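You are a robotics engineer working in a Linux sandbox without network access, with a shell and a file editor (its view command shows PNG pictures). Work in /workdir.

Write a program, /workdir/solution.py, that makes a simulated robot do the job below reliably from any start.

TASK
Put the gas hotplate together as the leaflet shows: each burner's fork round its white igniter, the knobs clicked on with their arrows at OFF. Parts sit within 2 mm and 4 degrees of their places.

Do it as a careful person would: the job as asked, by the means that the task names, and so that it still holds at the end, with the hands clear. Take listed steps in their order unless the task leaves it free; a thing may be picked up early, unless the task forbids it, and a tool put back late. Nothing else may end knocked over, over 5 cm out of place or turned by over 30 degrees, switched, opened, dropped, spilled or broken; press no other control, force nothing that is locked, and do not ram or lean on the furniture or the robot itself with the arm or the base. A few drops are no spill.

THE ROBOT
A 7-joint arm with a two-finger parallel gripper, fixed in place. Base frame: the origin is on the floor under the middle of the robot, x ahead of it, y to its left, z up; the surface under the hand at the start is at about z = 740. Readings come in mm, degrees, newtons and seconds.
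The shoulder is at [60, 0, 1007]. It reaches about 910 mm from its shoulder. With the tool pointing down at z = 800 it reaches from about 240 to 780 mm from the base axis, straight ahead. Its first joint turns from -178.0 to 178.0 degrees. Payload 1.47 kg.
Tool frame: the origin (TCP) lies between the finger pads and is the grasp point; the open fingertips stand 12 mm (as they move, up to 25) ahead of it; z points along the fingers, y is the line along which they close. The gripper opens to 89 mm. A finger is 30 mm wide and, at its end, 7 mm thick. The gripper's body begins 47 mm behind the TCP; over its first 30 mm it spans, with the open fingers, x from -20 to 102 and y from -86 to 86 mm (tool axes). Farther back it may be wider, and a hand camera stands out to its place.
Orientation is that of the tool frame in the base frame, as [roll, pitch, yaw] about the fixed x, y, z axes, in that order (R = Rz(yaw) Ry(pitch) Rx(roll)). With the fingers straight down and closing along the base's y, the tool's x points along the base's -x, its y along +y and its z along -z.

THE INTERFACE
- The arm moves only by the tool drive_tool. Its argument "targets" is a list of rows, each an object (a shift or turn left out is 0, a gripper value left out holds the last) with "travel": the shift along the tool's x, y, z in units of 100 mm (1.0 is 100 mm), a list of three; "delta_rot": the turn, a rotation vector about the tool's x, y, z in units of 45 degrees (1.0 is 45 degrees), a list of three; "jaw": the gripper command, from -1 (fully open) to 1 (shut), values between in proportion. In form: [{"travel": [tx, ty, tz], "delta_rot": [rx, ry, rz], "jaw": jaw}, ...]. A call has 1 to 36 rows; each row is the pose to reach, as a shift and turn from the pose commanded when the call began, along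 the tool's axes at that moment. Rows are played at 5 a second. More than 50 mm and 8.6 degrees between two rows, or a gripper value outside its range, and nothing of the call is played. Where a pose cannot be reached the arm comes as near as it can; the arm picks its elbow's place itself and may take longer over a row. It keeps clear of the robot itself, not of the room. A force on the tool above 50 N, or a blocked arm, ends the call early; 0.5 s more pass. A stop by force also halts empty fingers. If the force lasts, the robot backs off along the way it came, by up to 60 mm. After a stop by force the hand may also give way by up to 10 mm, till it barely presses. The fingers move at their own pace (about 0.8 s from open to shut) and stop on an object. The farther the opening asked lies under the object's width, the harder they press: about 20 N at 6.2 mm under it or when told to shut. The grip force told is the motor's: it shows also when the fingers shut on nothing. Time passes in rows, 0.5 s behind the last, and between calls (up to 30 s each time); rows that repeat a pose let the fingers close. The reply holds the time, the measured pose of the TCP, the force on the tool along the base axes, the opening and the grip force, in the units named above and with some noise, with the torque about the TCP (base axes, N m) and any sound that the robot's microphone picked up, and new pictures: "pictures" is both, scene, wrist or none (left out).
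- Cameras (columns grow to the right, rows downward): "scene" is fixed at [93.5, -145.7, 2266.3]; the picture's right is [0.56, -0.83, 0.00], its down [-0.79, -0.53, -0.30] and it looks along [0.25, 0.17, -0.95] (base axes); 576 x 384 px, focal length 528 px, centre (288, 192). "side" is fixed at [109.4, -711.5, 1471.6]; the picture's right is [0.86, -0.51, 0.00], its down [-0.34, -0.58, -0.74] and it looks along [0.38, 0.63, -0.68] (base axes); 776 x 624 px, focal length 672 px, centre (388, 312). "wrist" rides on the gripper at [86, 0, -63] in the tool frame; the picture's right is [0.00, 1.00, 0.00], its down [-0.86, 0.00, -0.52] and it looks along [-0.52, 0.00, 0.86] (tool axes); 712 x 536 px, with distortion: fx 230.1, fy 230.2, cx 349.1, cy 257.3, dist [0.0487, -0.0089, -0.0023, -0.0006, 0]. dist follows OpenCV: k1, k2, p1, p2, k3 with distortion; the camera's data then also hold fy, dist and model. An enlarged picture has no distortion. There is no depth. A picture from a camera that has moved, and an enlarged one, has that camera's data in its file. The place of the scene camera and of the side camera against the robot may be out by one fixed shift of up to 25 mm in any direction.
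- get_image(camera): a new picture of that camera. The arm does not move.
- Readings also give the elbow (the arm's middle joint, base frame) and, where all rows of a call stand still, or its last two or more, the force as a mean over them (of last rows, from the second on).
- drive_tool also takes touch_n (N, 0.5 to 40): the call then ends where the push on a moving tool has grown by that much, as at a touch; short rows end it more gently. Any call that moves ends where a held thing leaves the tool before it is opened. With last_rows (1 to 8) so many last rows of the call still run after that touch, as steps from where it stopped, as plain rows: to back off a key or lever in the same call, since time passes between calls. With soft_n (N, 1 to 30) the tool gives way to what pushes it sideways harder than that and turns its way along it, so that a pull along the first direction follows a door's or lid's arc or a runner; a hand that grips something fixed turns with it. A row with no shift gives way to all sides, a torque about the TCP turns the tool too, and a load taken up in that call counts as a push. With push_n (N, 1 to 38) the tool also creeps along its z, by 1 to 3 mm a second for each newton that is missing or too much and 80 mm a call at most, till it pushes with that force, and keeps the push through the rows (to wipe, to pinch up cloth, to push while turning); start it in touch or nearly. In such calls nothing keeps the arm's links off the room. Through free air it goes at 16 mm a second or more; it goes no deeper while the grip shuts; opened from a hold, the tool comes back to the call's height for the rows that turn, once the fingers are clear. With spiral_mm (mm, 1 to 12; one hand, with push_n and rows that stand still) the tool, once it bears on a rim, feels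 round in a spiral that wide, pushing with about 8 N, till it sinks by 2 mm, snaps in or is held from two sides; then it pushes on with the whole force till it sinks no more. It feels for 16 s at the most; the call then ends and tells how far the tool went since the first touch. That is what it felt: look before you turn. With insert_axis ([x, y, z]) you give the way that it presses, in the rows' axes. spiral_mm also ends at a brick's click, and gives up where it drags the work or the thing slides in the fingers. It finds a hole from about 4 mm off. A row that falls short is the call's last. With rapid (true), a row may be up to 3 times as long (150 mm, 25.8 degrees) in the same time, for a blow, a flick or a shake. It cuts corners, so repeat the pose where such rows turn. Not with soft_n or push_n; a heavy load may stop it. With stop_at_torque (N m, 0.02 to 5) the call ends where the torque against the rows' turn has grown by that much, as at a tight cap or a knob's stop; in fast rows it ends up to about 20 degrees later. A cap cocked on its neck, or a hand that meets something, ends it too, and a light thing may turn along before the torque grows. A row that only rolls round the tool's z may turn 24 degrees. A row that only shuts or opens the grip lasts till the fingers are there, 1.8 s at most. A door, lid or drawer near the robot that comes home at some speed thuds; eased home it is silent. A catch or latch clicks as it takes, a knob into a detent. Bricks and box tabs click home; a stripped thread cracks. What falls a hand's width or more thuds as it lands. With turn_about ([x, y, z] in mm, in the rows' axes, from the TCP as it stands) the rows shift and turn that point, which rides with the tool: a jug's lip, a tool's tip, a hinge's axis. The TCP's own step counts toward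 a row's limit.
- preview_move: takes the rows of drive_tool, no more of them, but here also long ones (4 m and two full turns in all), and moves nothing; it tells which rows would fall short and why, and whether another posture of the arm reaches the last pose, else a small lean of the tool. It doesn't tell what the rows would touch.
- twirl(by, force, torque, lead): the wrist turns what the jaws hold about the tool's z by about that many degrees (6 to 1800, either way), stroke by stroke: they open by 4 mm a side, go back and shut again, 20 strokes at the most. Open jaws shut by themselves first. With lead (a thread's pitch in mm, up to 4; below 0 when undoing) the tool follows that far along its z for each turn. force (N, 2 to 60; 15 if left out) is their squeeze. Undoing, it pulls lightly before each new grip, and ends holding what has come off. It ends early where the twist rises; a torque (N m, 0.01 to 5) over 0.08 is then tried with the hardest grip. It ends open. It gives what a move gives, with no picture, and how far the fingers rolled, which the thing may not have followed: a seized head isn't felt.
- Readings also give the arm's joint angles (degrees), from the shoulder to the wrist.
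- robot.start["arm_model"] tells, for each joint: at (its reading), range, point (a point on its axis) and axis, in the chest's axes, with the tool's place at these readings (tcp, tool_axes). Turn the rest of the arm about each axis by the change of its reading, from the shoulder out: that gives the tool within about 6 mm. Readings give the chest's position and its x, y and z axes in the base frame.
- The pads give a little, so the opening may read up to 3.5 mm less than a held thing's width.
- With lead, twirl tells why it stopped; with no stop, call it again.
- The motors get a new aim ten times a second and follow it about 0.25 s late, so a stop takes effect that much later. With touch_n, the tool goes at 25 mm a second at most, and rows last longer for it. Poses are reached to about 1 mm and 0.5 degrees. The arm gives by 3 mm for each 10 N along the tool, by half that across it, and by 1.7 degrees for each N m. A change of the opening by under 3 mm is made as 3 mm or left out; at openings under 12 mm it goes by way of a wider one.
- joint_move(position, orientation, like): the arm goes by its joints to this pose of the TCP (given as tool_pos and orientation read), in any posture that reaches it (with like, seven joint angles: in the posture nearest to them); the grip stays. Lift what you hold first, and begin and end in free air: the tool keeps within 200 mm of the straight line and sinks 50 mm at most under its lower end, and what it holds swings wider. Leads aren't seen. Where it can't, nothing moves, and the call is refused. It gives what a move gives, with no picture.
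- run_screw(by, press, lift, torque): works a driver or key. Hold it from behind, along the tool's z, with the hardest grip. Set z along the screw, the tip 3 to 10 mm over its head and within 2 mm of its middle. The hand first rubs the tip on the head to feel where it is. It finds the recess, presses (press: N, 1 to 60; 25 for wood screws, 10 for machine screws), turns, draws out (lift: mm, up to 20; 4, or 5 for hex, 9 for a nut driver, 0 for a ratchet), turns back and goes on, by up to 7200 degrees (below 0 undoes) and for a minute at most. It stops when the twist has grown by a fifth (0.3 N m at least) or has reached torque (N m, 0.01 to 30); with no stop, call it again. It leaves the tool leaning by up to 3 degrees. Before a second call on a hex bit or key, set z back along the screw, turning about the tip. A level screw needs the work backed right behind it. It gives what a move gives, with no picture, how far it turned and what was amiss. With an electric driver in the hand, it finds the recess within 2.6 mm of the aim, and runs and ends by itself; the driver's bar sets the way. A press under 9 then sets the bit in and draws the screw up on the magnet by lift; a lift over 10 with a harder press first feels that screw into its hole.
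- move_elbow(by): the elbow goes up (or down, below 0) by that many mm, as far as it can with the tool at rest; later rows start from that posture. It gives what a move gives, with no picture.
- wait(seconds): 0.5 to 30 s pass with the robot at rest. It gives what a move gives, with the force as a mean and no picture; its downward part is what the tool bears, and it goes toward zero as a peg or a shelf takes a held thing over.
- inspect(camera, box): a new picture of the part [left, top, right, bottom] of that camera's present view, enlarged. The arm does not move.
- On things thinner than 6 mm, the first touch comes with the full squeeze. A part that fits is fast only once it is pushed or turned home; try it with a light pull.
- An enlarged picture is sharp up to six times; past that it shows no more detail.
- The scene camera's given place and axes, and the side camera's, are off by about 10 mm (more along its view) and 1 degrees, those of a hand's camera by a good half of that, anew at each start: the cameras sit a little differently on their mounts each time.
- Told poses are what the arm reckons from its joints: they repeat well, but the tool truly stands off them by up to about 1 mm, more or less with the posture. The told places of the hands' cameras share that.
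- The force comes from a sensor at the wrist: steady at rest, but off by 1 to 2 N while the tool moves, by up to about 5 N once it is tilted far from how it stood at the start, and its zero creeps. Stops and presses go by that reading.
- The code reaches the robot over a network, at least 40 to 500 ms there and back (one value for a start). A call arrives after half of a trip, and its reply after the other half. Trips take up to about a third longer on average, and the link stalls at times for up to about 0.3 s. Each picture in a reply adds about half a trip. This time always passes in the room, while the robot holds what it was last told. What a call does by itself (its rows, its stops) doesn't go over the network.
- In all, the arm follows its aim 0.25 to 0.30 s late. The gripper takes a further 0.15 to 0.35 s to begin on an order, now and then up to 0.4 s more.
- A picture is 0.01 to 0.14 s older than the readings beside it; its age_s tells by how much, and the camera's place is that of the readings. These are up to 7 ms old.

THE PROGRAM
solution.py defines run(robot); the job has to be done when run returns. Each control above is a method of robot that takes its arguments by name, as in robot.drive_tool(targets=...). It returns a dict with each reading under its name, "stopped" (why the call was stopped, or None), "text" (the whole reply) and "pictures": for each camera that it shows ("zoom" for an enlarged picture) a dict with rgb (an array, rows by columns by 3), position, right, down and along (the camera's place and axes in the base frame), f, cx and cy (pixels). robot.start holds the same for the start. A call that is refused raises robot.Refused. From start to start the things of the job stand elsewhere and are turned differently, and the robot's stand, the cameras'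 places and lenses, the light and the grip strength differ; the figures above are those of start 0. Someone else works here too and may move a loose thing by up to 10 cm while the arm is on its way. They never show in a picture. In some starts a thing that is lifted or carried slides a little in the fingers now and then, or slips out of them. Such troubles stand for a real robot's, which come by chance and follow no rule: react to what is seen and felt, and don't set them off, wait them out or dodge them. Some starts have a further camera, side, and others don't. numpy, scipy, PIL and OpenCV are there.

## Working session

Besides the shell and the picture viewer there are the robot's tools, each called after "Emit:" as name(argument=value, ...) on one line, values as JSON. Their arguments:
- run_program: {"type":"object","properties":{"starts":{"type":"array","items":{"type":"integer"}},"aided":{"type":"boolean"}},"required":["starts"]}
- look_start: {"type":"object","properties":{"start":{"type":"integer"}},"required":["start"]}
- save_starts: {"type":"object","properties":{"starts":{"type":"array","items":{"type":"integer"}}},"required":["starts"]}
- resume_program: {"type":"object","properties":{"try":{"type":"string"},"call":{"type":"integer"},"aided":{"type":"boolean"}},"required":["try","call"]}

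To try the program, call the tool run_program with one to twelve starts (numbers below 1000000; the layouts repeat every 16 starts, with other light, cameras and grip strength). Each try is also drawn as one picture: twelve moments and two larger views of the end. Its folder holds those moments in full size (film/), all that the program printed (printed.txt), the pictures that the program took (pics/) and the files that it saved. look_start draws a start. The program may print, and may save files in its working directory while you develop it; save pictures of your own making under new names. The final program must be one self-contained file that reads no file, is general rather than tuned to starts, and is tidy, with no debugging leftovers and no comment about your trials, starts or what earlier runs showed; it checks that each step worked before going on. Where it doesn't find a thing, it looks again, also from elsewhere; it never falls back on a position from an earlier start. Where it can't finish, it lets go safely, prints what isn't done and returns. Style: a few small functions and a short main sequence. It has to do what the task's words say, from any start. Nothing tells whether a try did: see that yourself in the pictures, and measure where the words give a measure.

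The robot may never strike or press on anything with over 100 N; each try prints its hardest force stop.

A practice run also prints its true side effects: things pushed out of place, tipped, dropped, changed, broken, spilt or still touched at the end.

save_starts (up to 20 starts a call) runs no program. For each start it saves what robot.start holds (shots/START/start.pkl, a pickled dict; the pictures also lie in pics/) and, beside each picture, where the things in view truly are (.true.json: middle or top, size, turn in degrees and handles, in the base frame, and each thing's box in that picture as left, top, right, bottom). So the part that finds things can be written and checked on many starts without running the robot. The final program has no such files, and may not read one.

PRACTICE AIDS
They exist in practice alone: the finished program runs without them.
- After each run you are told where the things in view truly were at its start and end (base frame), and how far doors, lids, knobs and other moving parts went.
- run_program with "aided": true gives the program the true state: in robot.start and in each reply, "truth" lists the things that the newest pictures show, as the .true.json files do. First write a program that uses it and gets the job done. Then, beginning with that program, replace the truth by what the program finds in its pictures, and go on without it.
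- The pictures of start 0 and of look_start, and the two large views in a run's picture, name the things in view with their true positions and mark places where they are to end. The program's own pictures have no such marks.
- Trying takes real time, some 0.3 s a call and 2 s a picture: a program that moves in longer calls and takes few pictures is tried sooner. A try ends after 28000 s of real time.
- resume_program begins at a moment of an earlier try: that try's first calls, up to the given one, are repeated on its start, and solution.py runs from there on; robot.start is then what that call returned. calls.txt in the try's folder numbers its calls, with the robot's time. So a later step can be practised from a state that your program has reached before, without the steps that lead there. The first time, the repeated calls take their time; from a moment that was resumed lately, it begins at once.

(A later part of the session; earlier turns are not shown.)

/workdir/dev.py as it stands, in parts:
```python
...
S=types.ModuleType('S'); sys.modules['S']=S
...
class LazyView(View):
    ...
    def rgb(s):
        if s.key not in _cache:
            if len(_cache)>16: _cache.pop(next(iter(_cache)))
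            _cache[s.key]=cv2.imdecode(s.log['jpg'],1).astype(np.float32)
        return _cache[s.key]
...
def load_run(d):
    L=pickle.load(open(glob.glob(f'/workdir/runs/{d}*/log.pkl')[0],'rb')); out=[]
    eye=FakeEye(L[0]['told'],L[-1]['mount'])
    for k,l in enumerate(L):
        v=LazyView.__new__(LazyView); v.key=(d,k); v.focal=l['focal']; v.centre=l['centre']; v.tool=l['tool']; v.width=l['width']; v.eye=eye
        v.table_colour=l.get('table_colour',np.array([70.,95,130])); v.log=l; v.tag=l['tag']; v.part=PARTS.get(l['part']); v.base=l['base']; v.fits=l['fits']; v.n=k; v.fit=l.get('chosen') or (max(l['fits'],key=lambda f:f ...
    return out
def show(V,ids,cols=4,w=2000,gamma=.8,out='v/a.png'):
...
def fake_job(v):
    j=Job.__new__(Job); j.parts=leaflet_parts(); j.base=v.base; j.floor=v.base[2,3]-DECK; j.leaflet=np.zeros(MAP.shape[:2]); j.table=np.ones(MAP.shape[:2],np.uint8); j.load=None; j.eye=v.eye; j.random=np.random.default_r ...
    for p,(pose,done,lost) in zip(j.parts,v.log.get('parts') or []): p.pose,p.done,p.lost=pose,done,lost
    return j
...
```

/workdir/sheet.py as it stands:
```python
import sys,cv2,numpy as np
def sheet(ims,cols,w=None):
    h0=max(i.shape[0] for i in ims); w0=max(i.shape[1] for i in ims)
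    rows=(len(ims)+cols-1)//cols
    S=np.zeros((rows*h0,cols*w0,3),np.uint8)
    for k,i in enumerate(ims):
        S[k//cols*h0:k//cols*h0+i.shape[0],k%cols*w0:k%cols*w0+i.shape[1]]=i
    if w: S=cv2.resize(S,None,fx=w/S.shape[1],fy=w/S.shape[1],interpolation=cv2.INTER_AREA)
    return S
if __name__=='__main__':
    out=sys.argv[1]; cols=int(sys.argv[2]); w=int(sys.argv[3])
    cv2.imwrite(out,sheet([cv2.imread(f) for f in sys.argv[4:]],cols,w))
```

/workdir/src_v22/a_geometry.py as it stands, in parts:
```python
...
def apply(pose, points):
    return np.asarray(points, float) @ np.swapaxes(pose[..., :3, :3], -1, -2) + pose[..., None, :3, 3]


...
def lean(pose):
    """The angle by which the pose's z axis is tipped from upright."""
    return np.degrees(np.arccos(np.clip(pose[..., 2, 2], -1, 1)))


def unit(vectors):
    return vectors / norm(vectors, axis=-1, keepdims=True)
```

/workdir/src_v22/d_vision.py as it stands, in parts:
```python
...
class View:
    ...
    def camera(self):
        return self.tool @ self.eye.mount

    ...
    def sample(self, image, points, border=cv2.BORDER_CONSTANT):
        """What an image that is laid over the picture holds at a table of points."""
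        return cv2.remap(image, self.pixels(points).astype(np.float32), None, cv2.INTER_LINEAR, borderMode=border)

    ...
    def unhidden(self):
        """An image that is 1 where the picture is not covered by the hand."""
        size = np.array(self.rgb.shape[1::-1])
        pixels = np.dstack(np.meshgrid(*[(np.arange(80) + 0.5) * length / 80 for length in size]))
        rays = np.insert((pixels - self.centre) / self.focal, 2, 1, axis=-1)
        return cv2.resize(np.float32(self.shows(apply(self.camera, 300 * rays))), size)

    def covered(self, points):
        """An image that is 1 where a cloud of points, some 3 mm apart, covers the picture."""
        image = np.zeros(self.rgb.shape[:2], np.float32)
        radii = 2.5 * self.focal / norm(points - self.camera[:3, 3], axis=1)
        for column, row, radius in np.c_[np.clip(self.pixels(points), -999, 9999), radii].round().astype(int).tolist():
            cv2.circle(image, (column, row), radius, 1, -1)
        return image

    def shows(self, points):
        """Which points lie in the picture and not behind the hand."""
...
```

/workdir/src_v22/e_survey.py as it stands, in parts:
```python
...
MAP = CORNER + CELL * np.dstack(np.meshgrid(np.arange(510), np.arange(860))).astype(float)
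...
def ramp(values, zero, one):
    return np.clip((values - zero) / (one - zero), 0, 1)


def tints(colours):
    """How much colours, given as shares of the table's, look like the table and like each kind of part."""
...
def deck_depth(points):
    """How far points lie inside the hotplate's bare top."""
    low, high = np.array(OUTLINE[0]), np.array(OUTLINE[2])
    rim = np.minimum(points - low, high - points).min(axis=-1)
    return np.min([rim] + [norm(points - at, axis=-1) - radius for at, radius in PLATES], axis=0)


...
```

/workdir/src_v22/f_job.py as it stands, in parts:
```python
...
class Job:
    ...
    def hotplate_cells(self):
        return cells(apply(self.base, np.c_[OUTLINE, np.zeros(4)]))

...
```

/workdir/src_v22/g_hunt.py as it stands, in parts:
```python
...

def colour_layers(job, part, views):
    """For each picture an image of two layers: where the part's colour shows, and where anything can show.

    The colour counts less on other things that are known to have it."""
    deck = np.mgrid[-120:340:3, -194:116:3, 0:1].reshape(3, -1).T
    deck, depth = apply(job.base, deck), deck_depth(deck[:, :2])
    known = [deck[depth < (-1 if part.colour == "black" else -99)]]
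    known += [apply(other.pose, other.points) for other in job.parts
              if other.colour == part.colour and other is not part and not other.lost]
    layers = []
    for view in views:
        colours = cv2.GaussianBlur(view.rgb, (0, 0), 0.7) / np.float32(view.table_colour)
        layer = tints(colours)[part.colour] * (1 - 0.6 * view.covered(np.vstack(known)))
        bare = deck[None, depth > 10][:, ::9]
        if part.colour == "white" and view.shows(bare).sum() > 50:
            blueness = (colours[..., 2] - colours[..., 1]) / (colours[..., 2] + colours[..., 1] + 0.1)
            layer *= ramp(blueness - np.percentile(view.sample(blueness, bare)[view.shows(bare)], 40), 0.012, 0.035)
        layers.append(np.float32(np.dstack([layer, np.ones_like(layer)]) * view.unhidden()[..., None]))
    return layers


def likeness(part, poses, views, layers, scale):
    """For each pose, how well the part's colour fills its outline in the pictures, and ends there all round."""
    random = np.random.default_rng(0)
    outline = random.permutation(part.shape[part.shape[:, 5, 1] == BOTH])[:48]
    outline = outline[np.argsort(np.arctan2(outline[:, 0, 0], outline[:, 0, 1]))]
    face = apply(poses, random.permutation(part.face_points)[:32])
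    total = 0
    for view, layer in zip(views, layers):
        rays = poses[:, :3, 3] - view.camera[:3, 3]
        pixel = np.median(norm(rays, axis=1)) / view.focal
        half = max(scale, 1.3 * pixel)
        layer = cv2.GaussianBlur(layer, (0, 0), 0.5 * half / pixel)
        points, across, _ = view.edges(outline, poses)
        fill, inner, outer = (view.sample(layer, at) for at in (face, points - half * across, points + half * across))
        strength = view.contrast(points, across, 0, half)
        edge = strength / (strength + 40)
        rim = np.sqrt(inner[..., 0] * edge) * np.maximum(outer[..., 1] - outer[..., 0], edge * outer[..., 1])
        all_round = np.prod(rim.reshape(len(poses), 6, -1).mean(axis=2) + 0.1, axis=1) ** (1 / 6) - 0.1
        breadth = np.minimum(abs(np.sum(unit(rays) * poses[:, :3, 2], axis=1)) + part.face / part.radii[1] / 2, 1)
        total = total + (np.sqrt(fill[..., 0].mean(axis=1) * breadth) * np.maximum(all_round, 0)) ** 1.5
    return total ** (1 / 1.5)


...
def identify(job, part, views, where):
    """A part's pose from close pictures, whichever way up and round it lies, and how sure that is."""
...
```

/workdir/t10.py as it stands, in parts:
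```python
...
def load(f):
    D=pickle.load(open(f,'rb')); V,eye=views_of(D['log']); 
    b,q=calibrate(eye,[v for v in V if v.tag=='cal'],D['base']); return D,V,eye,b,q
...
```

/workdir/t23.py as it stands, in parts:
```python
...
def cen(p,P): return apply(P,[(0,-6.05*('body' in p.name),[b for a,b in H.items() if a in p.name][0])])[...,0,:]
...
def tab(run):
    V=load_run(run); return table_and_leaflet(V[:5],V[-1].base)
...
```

View /workdir/v/a.png

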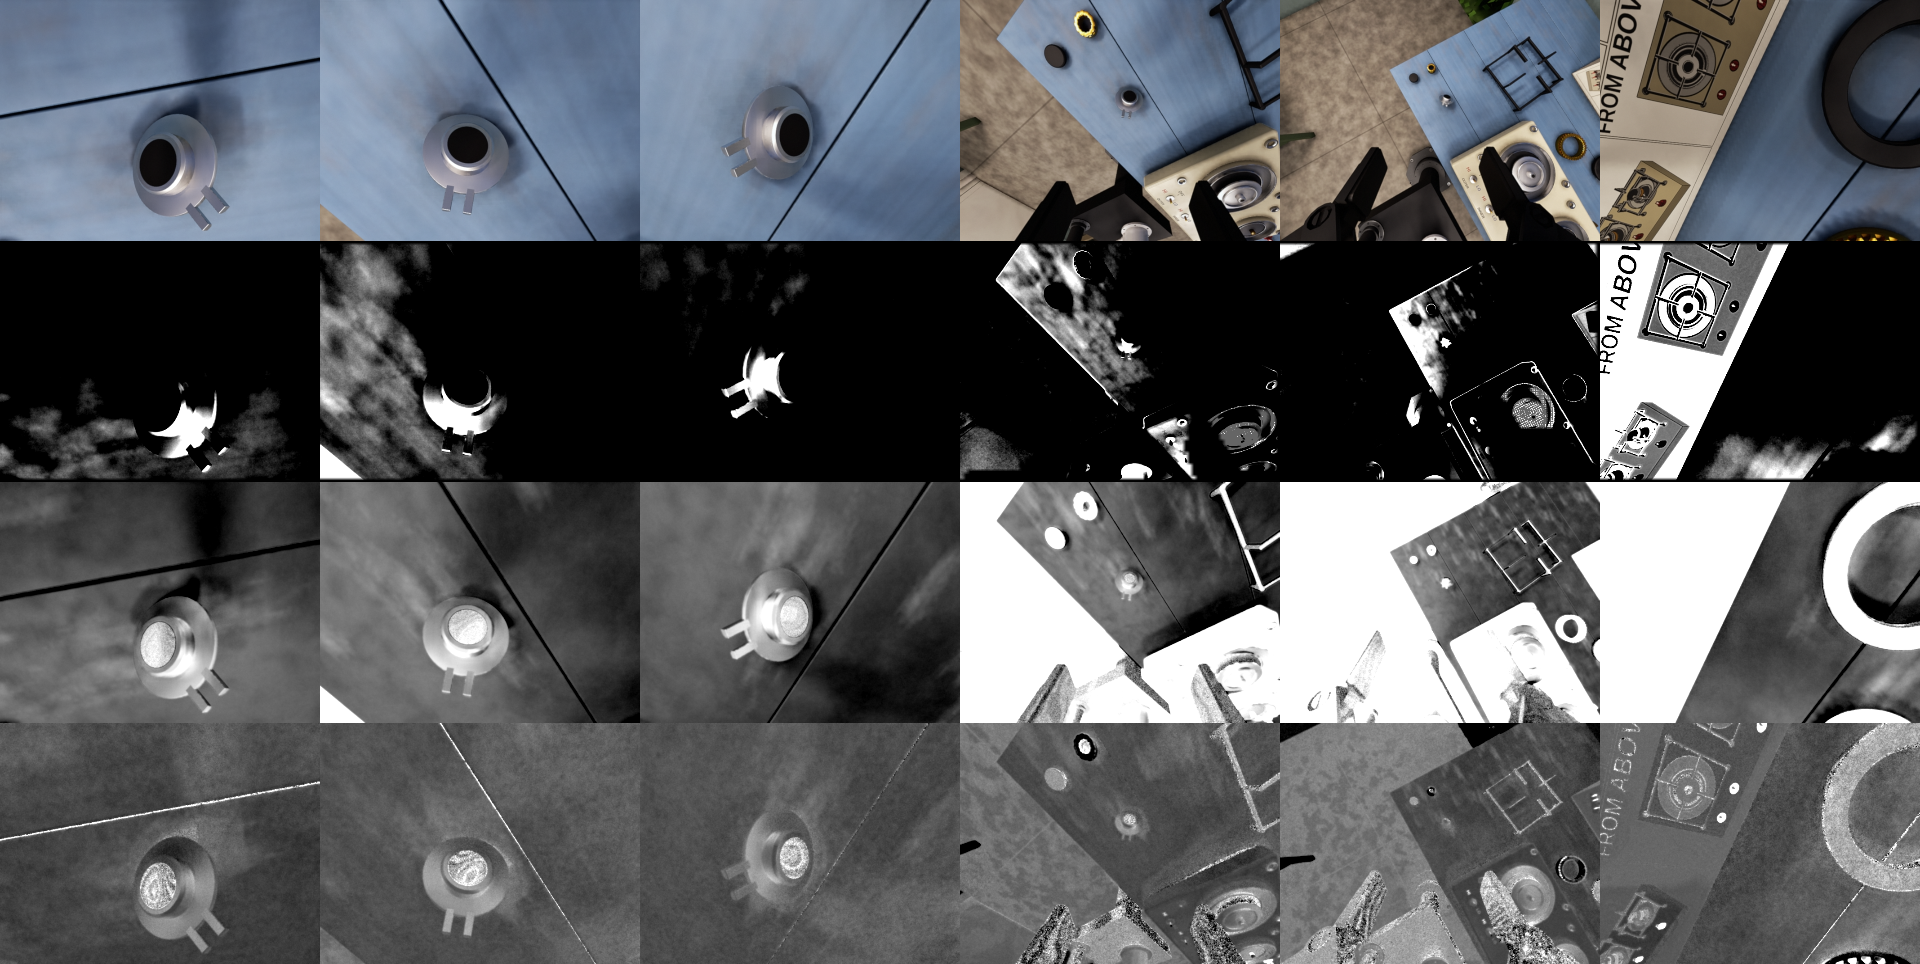

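```bash
cd /workdir; export OMP_NUM_THREADS=1 OPENBLAS_NUM_THREADS=1; cat t23.py; cat > mk2.py <<'E'
from dev import *
cases=[]
for d in sorted(sum([glob.glob(f'runs/{r}_*') for r in ('018','019','020','021','022','023','025')],[])):
    run=d[5:]
    try: V=load_run(run)
    except Exception: continue
    seen=[]
    for k,v in enumerate(V):
        if v.tag=='find_again' and len(v.fits)>8 and v.log.get('index') is not None:
            j=fake_job(v); part=j.parts[v.log['index']]
            if part.colour!='white': continue
            views=V[k-2:k+1]
            # the spot looked at: nearest point to the three optical axes
            A=np.zeros((3,3)); b=np.zeros(3)
            for w in views:
                ray=unit(w.camera[:3,:3]@np.r_[((356,268)-w.centre)/w.focal,1]); M=np.eye(3)-np.outer(ray,ray); A+=M; b+=M@w.camera[:3,3]
            spot=np.linalg.solve(A,b)
            T=[t for w in views for t in w.log['truth'] or [] if t['name']==part.name]
            t=T[0] if T and norm(spot[:2]-T[0]['centre'][:2])<part.radii[1]+25 else None
            if any(n==part.name and norm(c-spot)<15 and (t is None)==neg for n,c,neg in seen): continue
            seen.append((part.name,spot,t is None))
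            cases.append(dict(run=run,close=[k-2,k-1,k],truth=t,spot=spot))
pickle.dump(cases,open('cases2.pkl','wb'))
for i,c in enumerate(cases): print(i,c['run'],c['close'][-1],c['spot'].round(),c['truth'] and (c['truth']['name'],c['truth']['tilt']))
E
python3 mk2.py | awk '{print}' | cut -c1-100 | tail -100
```

```text
from dev import *
import sys,time
from multiprocessing import Pool
cv2.setNumThreads(1)
C=pickle.load(open('cases.pkl','rb'))
H={'drip':7,'large burner body':15.6,'small burner body':14.5,'crown':10.5,'flame ring':8.5,'disc':7,'cap':7,'grate':33.8,'knob':13.6}
def cen(p,P): return apply(P,[(0,-6.05*('body' in p.name),[b for a,b in H.items() if a in p.name][0])])[...,0,:]
@functools.lru_cache(2)
def tab(run):
    V=load_run(run); return table_and_leaflet(V[:5],V[-1].base)
def setup(i):
    c=C[i]; V=load_run(c['run']); views=[V[k] for k in c['wide']]; j=fake_job(views[0]); j.table,j.leaflet=tab(c['run']); part=j.parts[views[0].log['index']]
    where=np.uint8(j.table); cv2.fillConvexPoly(where,cells(apply(j.base,np.c_[OUTLINE,np.zeros(4)])),1)
    return c,V,views,j,part,where>0
def one(i):
    c,V,views,j,part,where=setup(i); t0=time.time(); t=c['truth']
    P,s=hunt(j,part,views,where); d=norm(cen(part,P)-t['centre'],axis=1); ok=np.flatnonzero(d<part.radii[1]*.3+8)
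    k=ok[0] if len(ok) else -1; wrong=np.flatnonzero(d>part.radii[1]*.3+8)
    return i,k,'%d %s tilt %d rank %d d %.0f lean %.0f s %.2f wrong %.2f  %.0fs'%(i,part.name,t['tilt'],k,d[k],lean(P[k]),s[k],s[wrong[0]] if len(wrong) else 0,time.time()-t0),abs(min(lean(P[k]),180-lean(P[k]))-min(t['tilt'],180-t['tilt'])),d[k]
if __name__=='__main__':
    ids=[int(a) for a in sys.argv[1:]] or range(len(C))
    with Pool(2) as p:
        R=p.map(one,ids,chunksize=4)
    for i,k,m,dt,d in R:
        if k!=0 or dt>12 or d>7 or len(sys.argv)>1: print(m)
    print('first',sum(r[1]==0 for r in R),'of',len(R))
1 018_start109 47 [ 408. -354.  706.] ('small drip ring', 0)
2 019_start102 39 [425. 436. 673.] ('large burner body', 0)
3 019_start102 63 [324. 542. 728.] ('small burner body', 90)
4 019_start102 66 [239. 421. 717.] None
5 019_start102 69 [239. 362. 718.] None
6 019_start102 77 [329. 549. 715.] ('small burner body', 90)
7 019_start102 80 [236. 544. 703.] None
8 019_start102 83 [ 251. -600.  692.] None
9 019_start102 102 [238. 397. 714.] None
10 019_start102 105 [249. 465. 720.] None
11 019_start102 119 [466. 666. 708.] None
12 019_start102 141 [237. 459. 709.] None
13 019_start102 158 [ 239. -547.  709.] None
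14 019_start102 197 [ 231. -571.  697.] None
15 019_start102 200 [ 433. -357.  732.] None
16 019_start102 225 [316. 542. 708.] ('small burner body', 90)
17 019_start102 236 [ 240. -509.  701.] None
18 019_start102 275 [234. 510. 703.] None
19 019_start102 278 [ 422. -282.  725.] None
20 019_start102 311 [ 236. -528.  704.] None
21 019_start102 339 [243. 379. 724.] None
22 019_start102 342 [245. 338. 725.] None
23 019_start102 353 [ 421. -291.  737.] None
24 019_start103 39 [458. 405. 680.] ('large burner body', 0)
25 019_start103 63 [431. 419. 718.] ('small burner body', 0)
26 019_start103 83 [535. 358. 712.] ('small burner body', 180)
27 019_start103 143 [319. 467. 710.] ('small burner body', 47)
28 019_start103 146 [234. 486. 707.] None
29 019_start103 149 [233. 446. 708.] None
30 020_start107 264 [433. 306. 744.] ('large drip ring', 0)
31 020_start107 267 [196. 123. 766.] None
32 020_start107 270 [204. 193. 785.] None
33 020_start109 25 [ 419. -286.  697.] ('small drip ring', 0)
34 020_start17 18 [712. 248. 655.] ('large burner body', 0)
35 020_start18 18 [ 727. -173.  704.] ('small burner body', 0)
36 021_start206 43 [ 718. -265.  709.] ('small burner body', 47)
37 021_start208 43 [ 783. -235.  705.] ('small burner body', 49)
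38 021_start210 34 [ 357. -231.  683.] ('small drip ring', 0)
39 021_start210 60 [667. 378. 661.] ('large burner body', 0)
40 021_start211 34 [502. 199. 740.] None
41 021_start211 37 [ 379. -301.  718.] ('small drip ring', 0)
42 022_start218 27 [370. 467. 749.] ('large drip ring', 0)
43 022_start218 51 [383. 514. 744.] ('large drip ring', 0)
44 022_start218 57 [309. 452. 750.] ('large drip ring', 0)
45 022_start218 83 [628. 227. 642.] ('large burner body', 0)
46 022_start219 40 [ 706. -258.  707.] None
47 022_start222 40 [ 761. -226.  704.] ('small burner body', 0)
48 022_start222 174 [464. 173. 733.] ('large burner body', 0)
49 023_start224 27 [420. 523. 733.] ('large drip ring', 0)
50 023_start229 49 [ 786. -212.  702.] None
51 025_start210 36 [674. 295. 653.] ('large burner body', 0)
52 025_start215 28 [456. 296. 805.] ('large drip ring', 23)
53 025_start215 34 [427. 378. 786.] ('large drip ring', 23)
54 025_start221 36 [703. 185. 638.] ('large burner body', 0)
55 025_start232 40 [ 567. -154.  753.] None
56 025_start232 46 [ 672. -232.  705.] ('small burner body', 0)
57 025_start232 66 [ 584. -182.  756.] None
58 025_start232 72 [ 687. -129.  694.] ('small burner body', 180)
59 025_start232 112 [375. 460. 717.] ('small burner body', 47)
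60 025_start232 118 [239. 473. 706.] None
61 025_start232 121 [351. 448. 727.] ('small burner body', 47)
62 025_start232 124 [238. 417. 718.] None
63 025_start232 132 [829. 221. 725.] None
64 025_start232 135 [822. -72. 715.] None
65 025_start232 138 [825.  90. 721.] None
66 025_start232 146 [817.  46. 712.] None
67 025_start232 149 [514. 110. 767.] None
68 025_start232 152 [479. 132. 781.] None
69 025_start232 160 [826.  15. 717.] None
70 025_start232 163 [821. 194. 723.] None
71 025_start232 166 [821.  70. 731.] None
72 025_start232 194 [831. -15. 696.] None
73 025_start232 200 [830. -18. 745.] None
74 025_start232 203 [1070.  464.  731.] None
75 025_start232 206 [650. 108. 701.] None
76 025_start232 214 [826.  32. 718.] None
77 025_start232 231 [816.  -1. 711.] None
78 025_start232 260 [829.  40. 743.] None
79 025_start232 263 [1064.  442.  742.] None
80 025_start232 266 [832.  95. 742.] None
81 025_start232 280 [827. 151. 726.] None
82 025_start232 312 [663. 106. 711.] None
83 025_start232 315 [1078. -258.  743.] None
84 025_start232 323 [820. 113. 720.] None
85 025_start232 340 [824. 244. 724.] None
86 025_start232 343 [816.  72. 715.] None
87 025_start232 377 [832.  68. 697.] None
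88 025_start232 383 [833. 110. 751.] None
89 025_start232 386 [ 952. -180.  715.] None
90 025_start232 389 [1072.  438.  727.] None
91 025_start232 403 [831. 258. 736.] None
92 025_start232 431 [341. 459. 720.] ('small burner body', 47)
93 025_start232 454 [833. 105. 697.] None
94 025_start232 460 [1064.  498.  729.] None
95 025_start232 463 [1020.  428.  771.] None
96 025_start232 466 [938. 388. 732.] None
97 025_start232 474 [820. 128. 724.] None
98 025_start233 27 [359. 433. 720.] ('large drip ring', 0)
99 025_start233 48 [ 356. -282.  687.] ('small drip ring', 0)
100 025_start233 75 [ 633. -157.  697.] ('small burner body', 0)
```

```bash
cd /workdir; export OMP_NUM_THREADS=1 OPENBLAS_NUM_THREADS=1; cat > t47.py <<'E'
from t23 import *
C2=pickle.load(open('cases2.pkl','rb'))
base_layers=S.colour_layers
def variant(kind):
    def layers(job,part,views):
        out=base_layers(job,part,views)
        for v,l in zip(views,out):
            if 'B' in kind:
                c=cv2.GaussianBlur(v.rgb,(0,0),1.5)/np.float32(v.table_colour); r,g,b=np.moveaxis(c,-1,0); w=(r-b)/(r+b+.1)
                bare=np.float32((w<.08)&(g>.4)); bg=(cv2.blur(w*bare,(201,201)))/(cv2.blur(bare,(201,201))+.02)
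                l[...,0]=np.maximum(l[...,0],.6*ramp(w-bg,.01,.04)*ramp(w,.16,.11)*ramp(g,.4,.55)*l[...,1])
            if 'C' in kind: l[...,0]=np.maximum(l[...,0],.15*l[...,1])
            if 'D' in kind: l[...,0]=np.maximum(l[...,0],.3*l[...,1])
            if 'L' in kind:
                l[...,0]*=1-.8*v.covered(np.insert(MAP[job.leaflet>30][::2],2,job.floor,axis=1))
        return out
    return layers
def one(a):
    i,kind=a; c=C2[i]; V=load_run(c['run']); views=[V[k] for k in c['close']]; j=fake_job(views[0]); j.table,j.leaflet=tab(c['run']); part=j.parts[views[0].log['index']]
    S.colour_layers=variant(kind)
    where=cv2.erode(cv2.fillConvexPoly(j.table.copy(),j.hotplate_cells(),1),np.ones((5,5)))>0
    t=c['truth']; where&=norm(MAP-(t['centre'][:2] if t else c['spot'][:2]),axis=-1)<part.radii[1]+50
    if not where.any(): return '  -  '
    P,r=S.identify(j,part,views,where)
    if not t: return ' n%.2f'%r
    d=norm(cen(part,P)-t['centre']); good=d<3.5 and abs(lean(P)-t['tilt'])<8
    return (' +%.2f' if good else ' X%.2f')%r
if __name__=='__main__':
    kinds=sys.argv[1].split(','); ids=[int(a) for a in sys.argv[2:]]
    with Pool(2) as p: R=p.map(one,[(i,k) for i in ids for k in kinds],chunksize=len(kinds))
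    print(kinds)
    for n,i in enumerate(ids): print('%3d'%i,*R[n*len(kinds):(n+1)*len(kinds)],C2[i]['truth'] and (C2[i]['truth']['name'],C2[i]['truth']['tilt']))
E
time python3 t47.py A,BL,CL,DL 3 6 27 36 59 61 92 52 65 69 67 68 2>&1 | tail -20
```

```text
Still running in the background as job /tmp/bash_jobs.1000/71ed57e28dbb (pid 10241).
```

```bash
cat /tmp/bash_jobs.1000/71ed57e28dbb/stdout /tmp/bash_jobs.1000/71ed57e28dbb/stderr
```

```text
['A', 'BL', 'CL', 'DL']
  3  +0.27  +0.31  +0.33  +0.34 ('small burner body', 90)
  6  +0.29  +0.34  +0.35  X0.33 ('small burner body', 90)
 27  +0.49  +0.55  +0.51  +0.51 ('small burner body', 47)
 36  +0.68  +0.70  +0.69  +0.69 ('small burner body', 47)
 59  X0.11  +0.34  X0.18  X0.15 ('small burner body', 47)
 61  X0.14  +0.37  X0.15  X0.16 ('small burner body', 47)
 92  X0.15  +0.36  X0.14  X0.15 ('small burner body', 47)
 52  +0.54  +0.56  +0.59  +0.61 ('large drip ring', 23)
 65  n0.28  n0.15  n0.00  n0.00 None
 69  n0.00  n0.24  n0.00  n0.00 None
 67  n0.25  n0.21  n0.20  n0.21 None
 68  n0.21  n0.19  n0.18  n0.22 None

real	16m12.438s
user	29m59.500s
sys	0m6.035s
```

```bash
cd /workdir; export OMP_NUM_THREADS=1 OPENBLAS_NUM_THREADS=1; python3 - <<'E'
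f='src/g_hunt.py'; s=open(f).read()
old=s[s.index('def colour_layers'):s.index('def likeness')]
new='''def metal_layer(view, colours, deck):
    """Where metal shows: it is a little warmer than the table even where it mirrors it, and bluer than the deck."""
    red, green, blue = np.moveaxis(colours, -1, 0)
    warmth = cv2.GaussianBlur((red - blue) / (red + blue + 0.1), (0, 0), 1.3)
    table = np.float32((warmth < 0.08) & (green > 0.4))
    excess = warmth - cv2.blur(warmth * table, (201, 201)) / (cv2.blur(table, (201, 201)) + 0.02)
    mirroring = ramp(excess, 0.01, 0.04) * ramp(warmth, 0.16, 0.11) * ramp(green, 0.4, 0.55)
    layer, seen = np.maximum(tints(colours)["white"], 0.6 * mirroring), view.shows(deck)
    if seen.sum() > 50:
        blueness = (blue - green) / (blue + green + 0.1)
        layer *= ramp(blueness - np.percentile(view.sample(blueness, deck)[seen], 40), 0.012, 0.035)
    return layer


def colour_layers(job, part, views):
    """For each picture an image of two layers: where the part's colour shows, and where anything can show.

    The colour counts less on the leaflet and on other things that are known to have it."""
    deck = np.mgrid[-120:340:3, -194:116:3, 0:1].reshape(3, -1).T
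    deck, depth = apply(job.base, deck), deck_depth(deck[:, :2])
    leaflet = np.insert(MAP[::2, ::2][job.leaflet[::2, ::2] > 30], 2, job.floor, axis=1)
    known = [deck[depth < (-1 if part.colour == "black" else -99)]]
    known += [apply(other.pose, other.points) for other in job.parts
              if other.colour == part.colour and other is not part and not other.lost]
    layers = []
    for view in views:
        colours = cv2.GaussianBlur(view.rgb, (0, 0), 0.7) / np.float32(view.table_colour)
        layer = metal_layer(view, colours, deck[None, depth > 10][:, ::9]) if part.colour == "white" else tints(colours)[part.colour]
        layer = layer * (1 - 0.6 * view.covered(np.vstack(known))) * (1 - 0.8 * view.covered(leaflet))
        layers.append(np.float32(np.dstack([layer, np.ones_like(layer)]) * view.unhidden()[..., None]))
    return layers


'''
open(f,'w').write(s.replace(old,new))
E
python3 - <<'E'
from t23 import *
print([ (i,c['truth']['name']) for i,c in enumerate(C) if any(k in c['truth']['name'] for k in ('drip','body'))])
V=load_run('025_start232'); ims=[]
for k in (110,111,112,114,125,126,127,160):
    v=V[k]; j=fake_job(v); j.table,j.leaflet=tab('025_start232'); p=j.parts[3]
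    t0=time.time(); lay=colour_layers(j,p,[v])[0]; print(time.time()-t0)
    ims.append([v.rgb[...,::-1].astype(np.uint8),cv2.cvtColor(np.clip(lay[...,0]*255,0,255).astype(np.uint8),cv2.COLOR_GRAY2BGR)])
cv2.imwrite('v/a.png',np.vstack([np.hstack([cv2.resize(i[r],(400,301)) for i in ims[h*4:h*4+4]]) for h in range(2) for r in range(2)]))
E
```

```text
[(0, 'large drip ring'), (1, 'small drip ring'), (2, 'large burner body'), (3, 'large burner body'), (4, 'small burner body'), (18, 'large drip ring'), (19, 'small drip ring'), (20, 'large burner body'), (21, 'small burner body'), (33, 'large drip ring'), (34, 'large drip ring'), (35, 'small drip ring'), (36, 'large burner body'), (37, 'small burner body'), (38, 'small burner body'), (53, 'large drip ring'), (54, 'small drip ring'), (55, 'large burner body'), (56, 'small burner body'), (79, 'large drip ring'), (82, 'small burner body'), (84, 'small burner body')]
0.06035614013671875
0.055377960205078125
0.06366276741027832
0.057250022888183594
0.08222150802612305
0.05580782890319824
0.05817103385925293
0.05660271644592285
```

View /workdir/v/a.png

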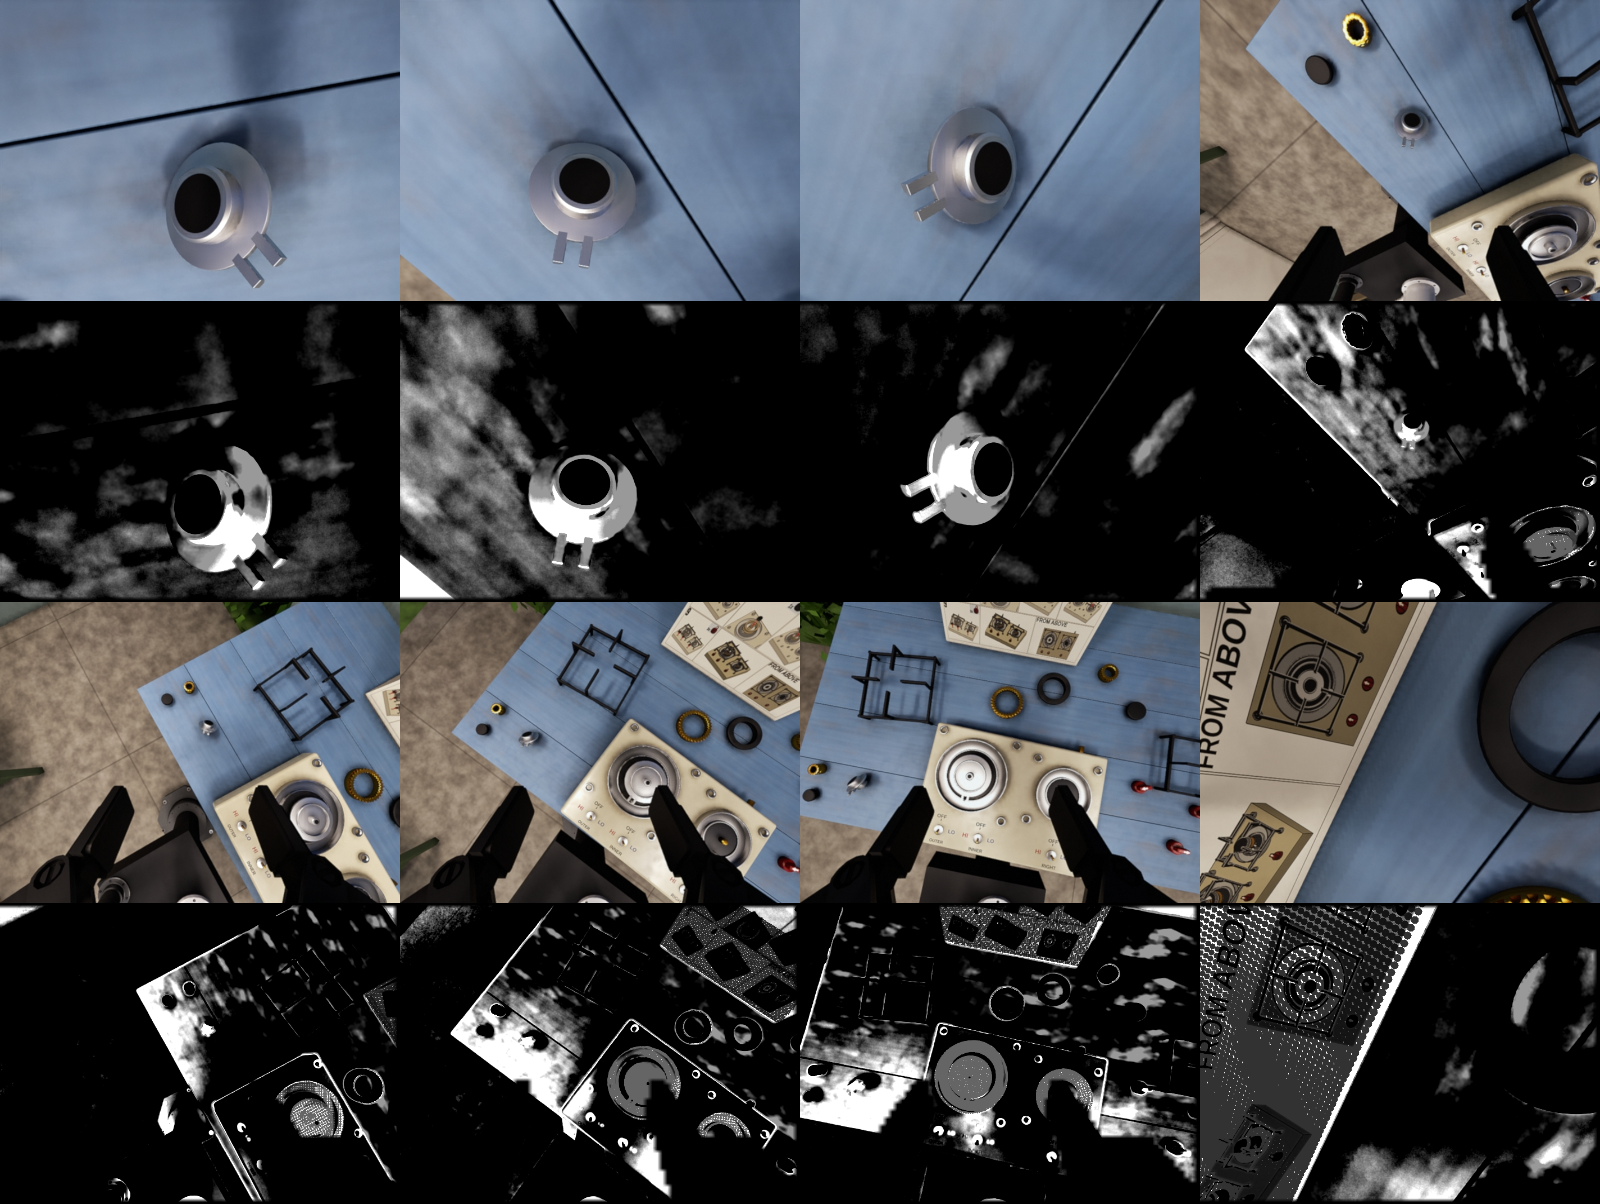

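```bash
cd /workdir; ls; wc -l src/*.py; cat build.sh
```

```text
__pycache__
build.sh
cal1.pkl
cal1b.pkl
cases.pkl
cases2.pkl
dbg
dev.py
devlib.py
geo.py
gr.sh
lg.sh
m.py
mk2.py
mkcases.py
mkflip.py
pics
rec.sh
refine.py
rows149.pkl
rows191.pkl
rows234.pkl
runs
sheet.py
shots
show.py
solution.py
src
src_v15
src_v17
src_v18
src_v19
src_v20
src_v21
src_v22
start0
t1.py
t10.py
t11.py
t12.py
t13.py
t14.py
t15.py
t16.py
t17.py
t18.py
t19.py
t2.py
t20.py
t21.py
t22.py
t23.py
t24.py
t25.py
t26.out
t26.pkl
t26.py
t26all.pkl
t27.py
t28.py
t29.py
t3.py
t30.err
t30.out
t30.py
t31.py
t32.py
t33.py
t34.py
t35.py
t36.py
t37.py
t38.py
t39.py
t4.py
t40.py
t41.py
t42.py
t43.py
t44.py
t45.py
t46.py
t47.py
t5.py
t6.py
t7.py
t8.py
t9.py
v
   74 src/a_geometry.py
  193 src/b_parts.py
  153 src/c_arm.py
  210 src/d_vision.py
   99 src/e_survey.py
   96 src/f_job.py
  152 src/g_find.py
  186 src/g_hunt.py
  254 src/h_handle.py
  113 src/i_main.py
 1530 total
#!/bin/bash
cd /workdir; cat src/[a-y]*.py "$@" > solution.py; python -m py_compile solution.py && wc -l solution.py
```

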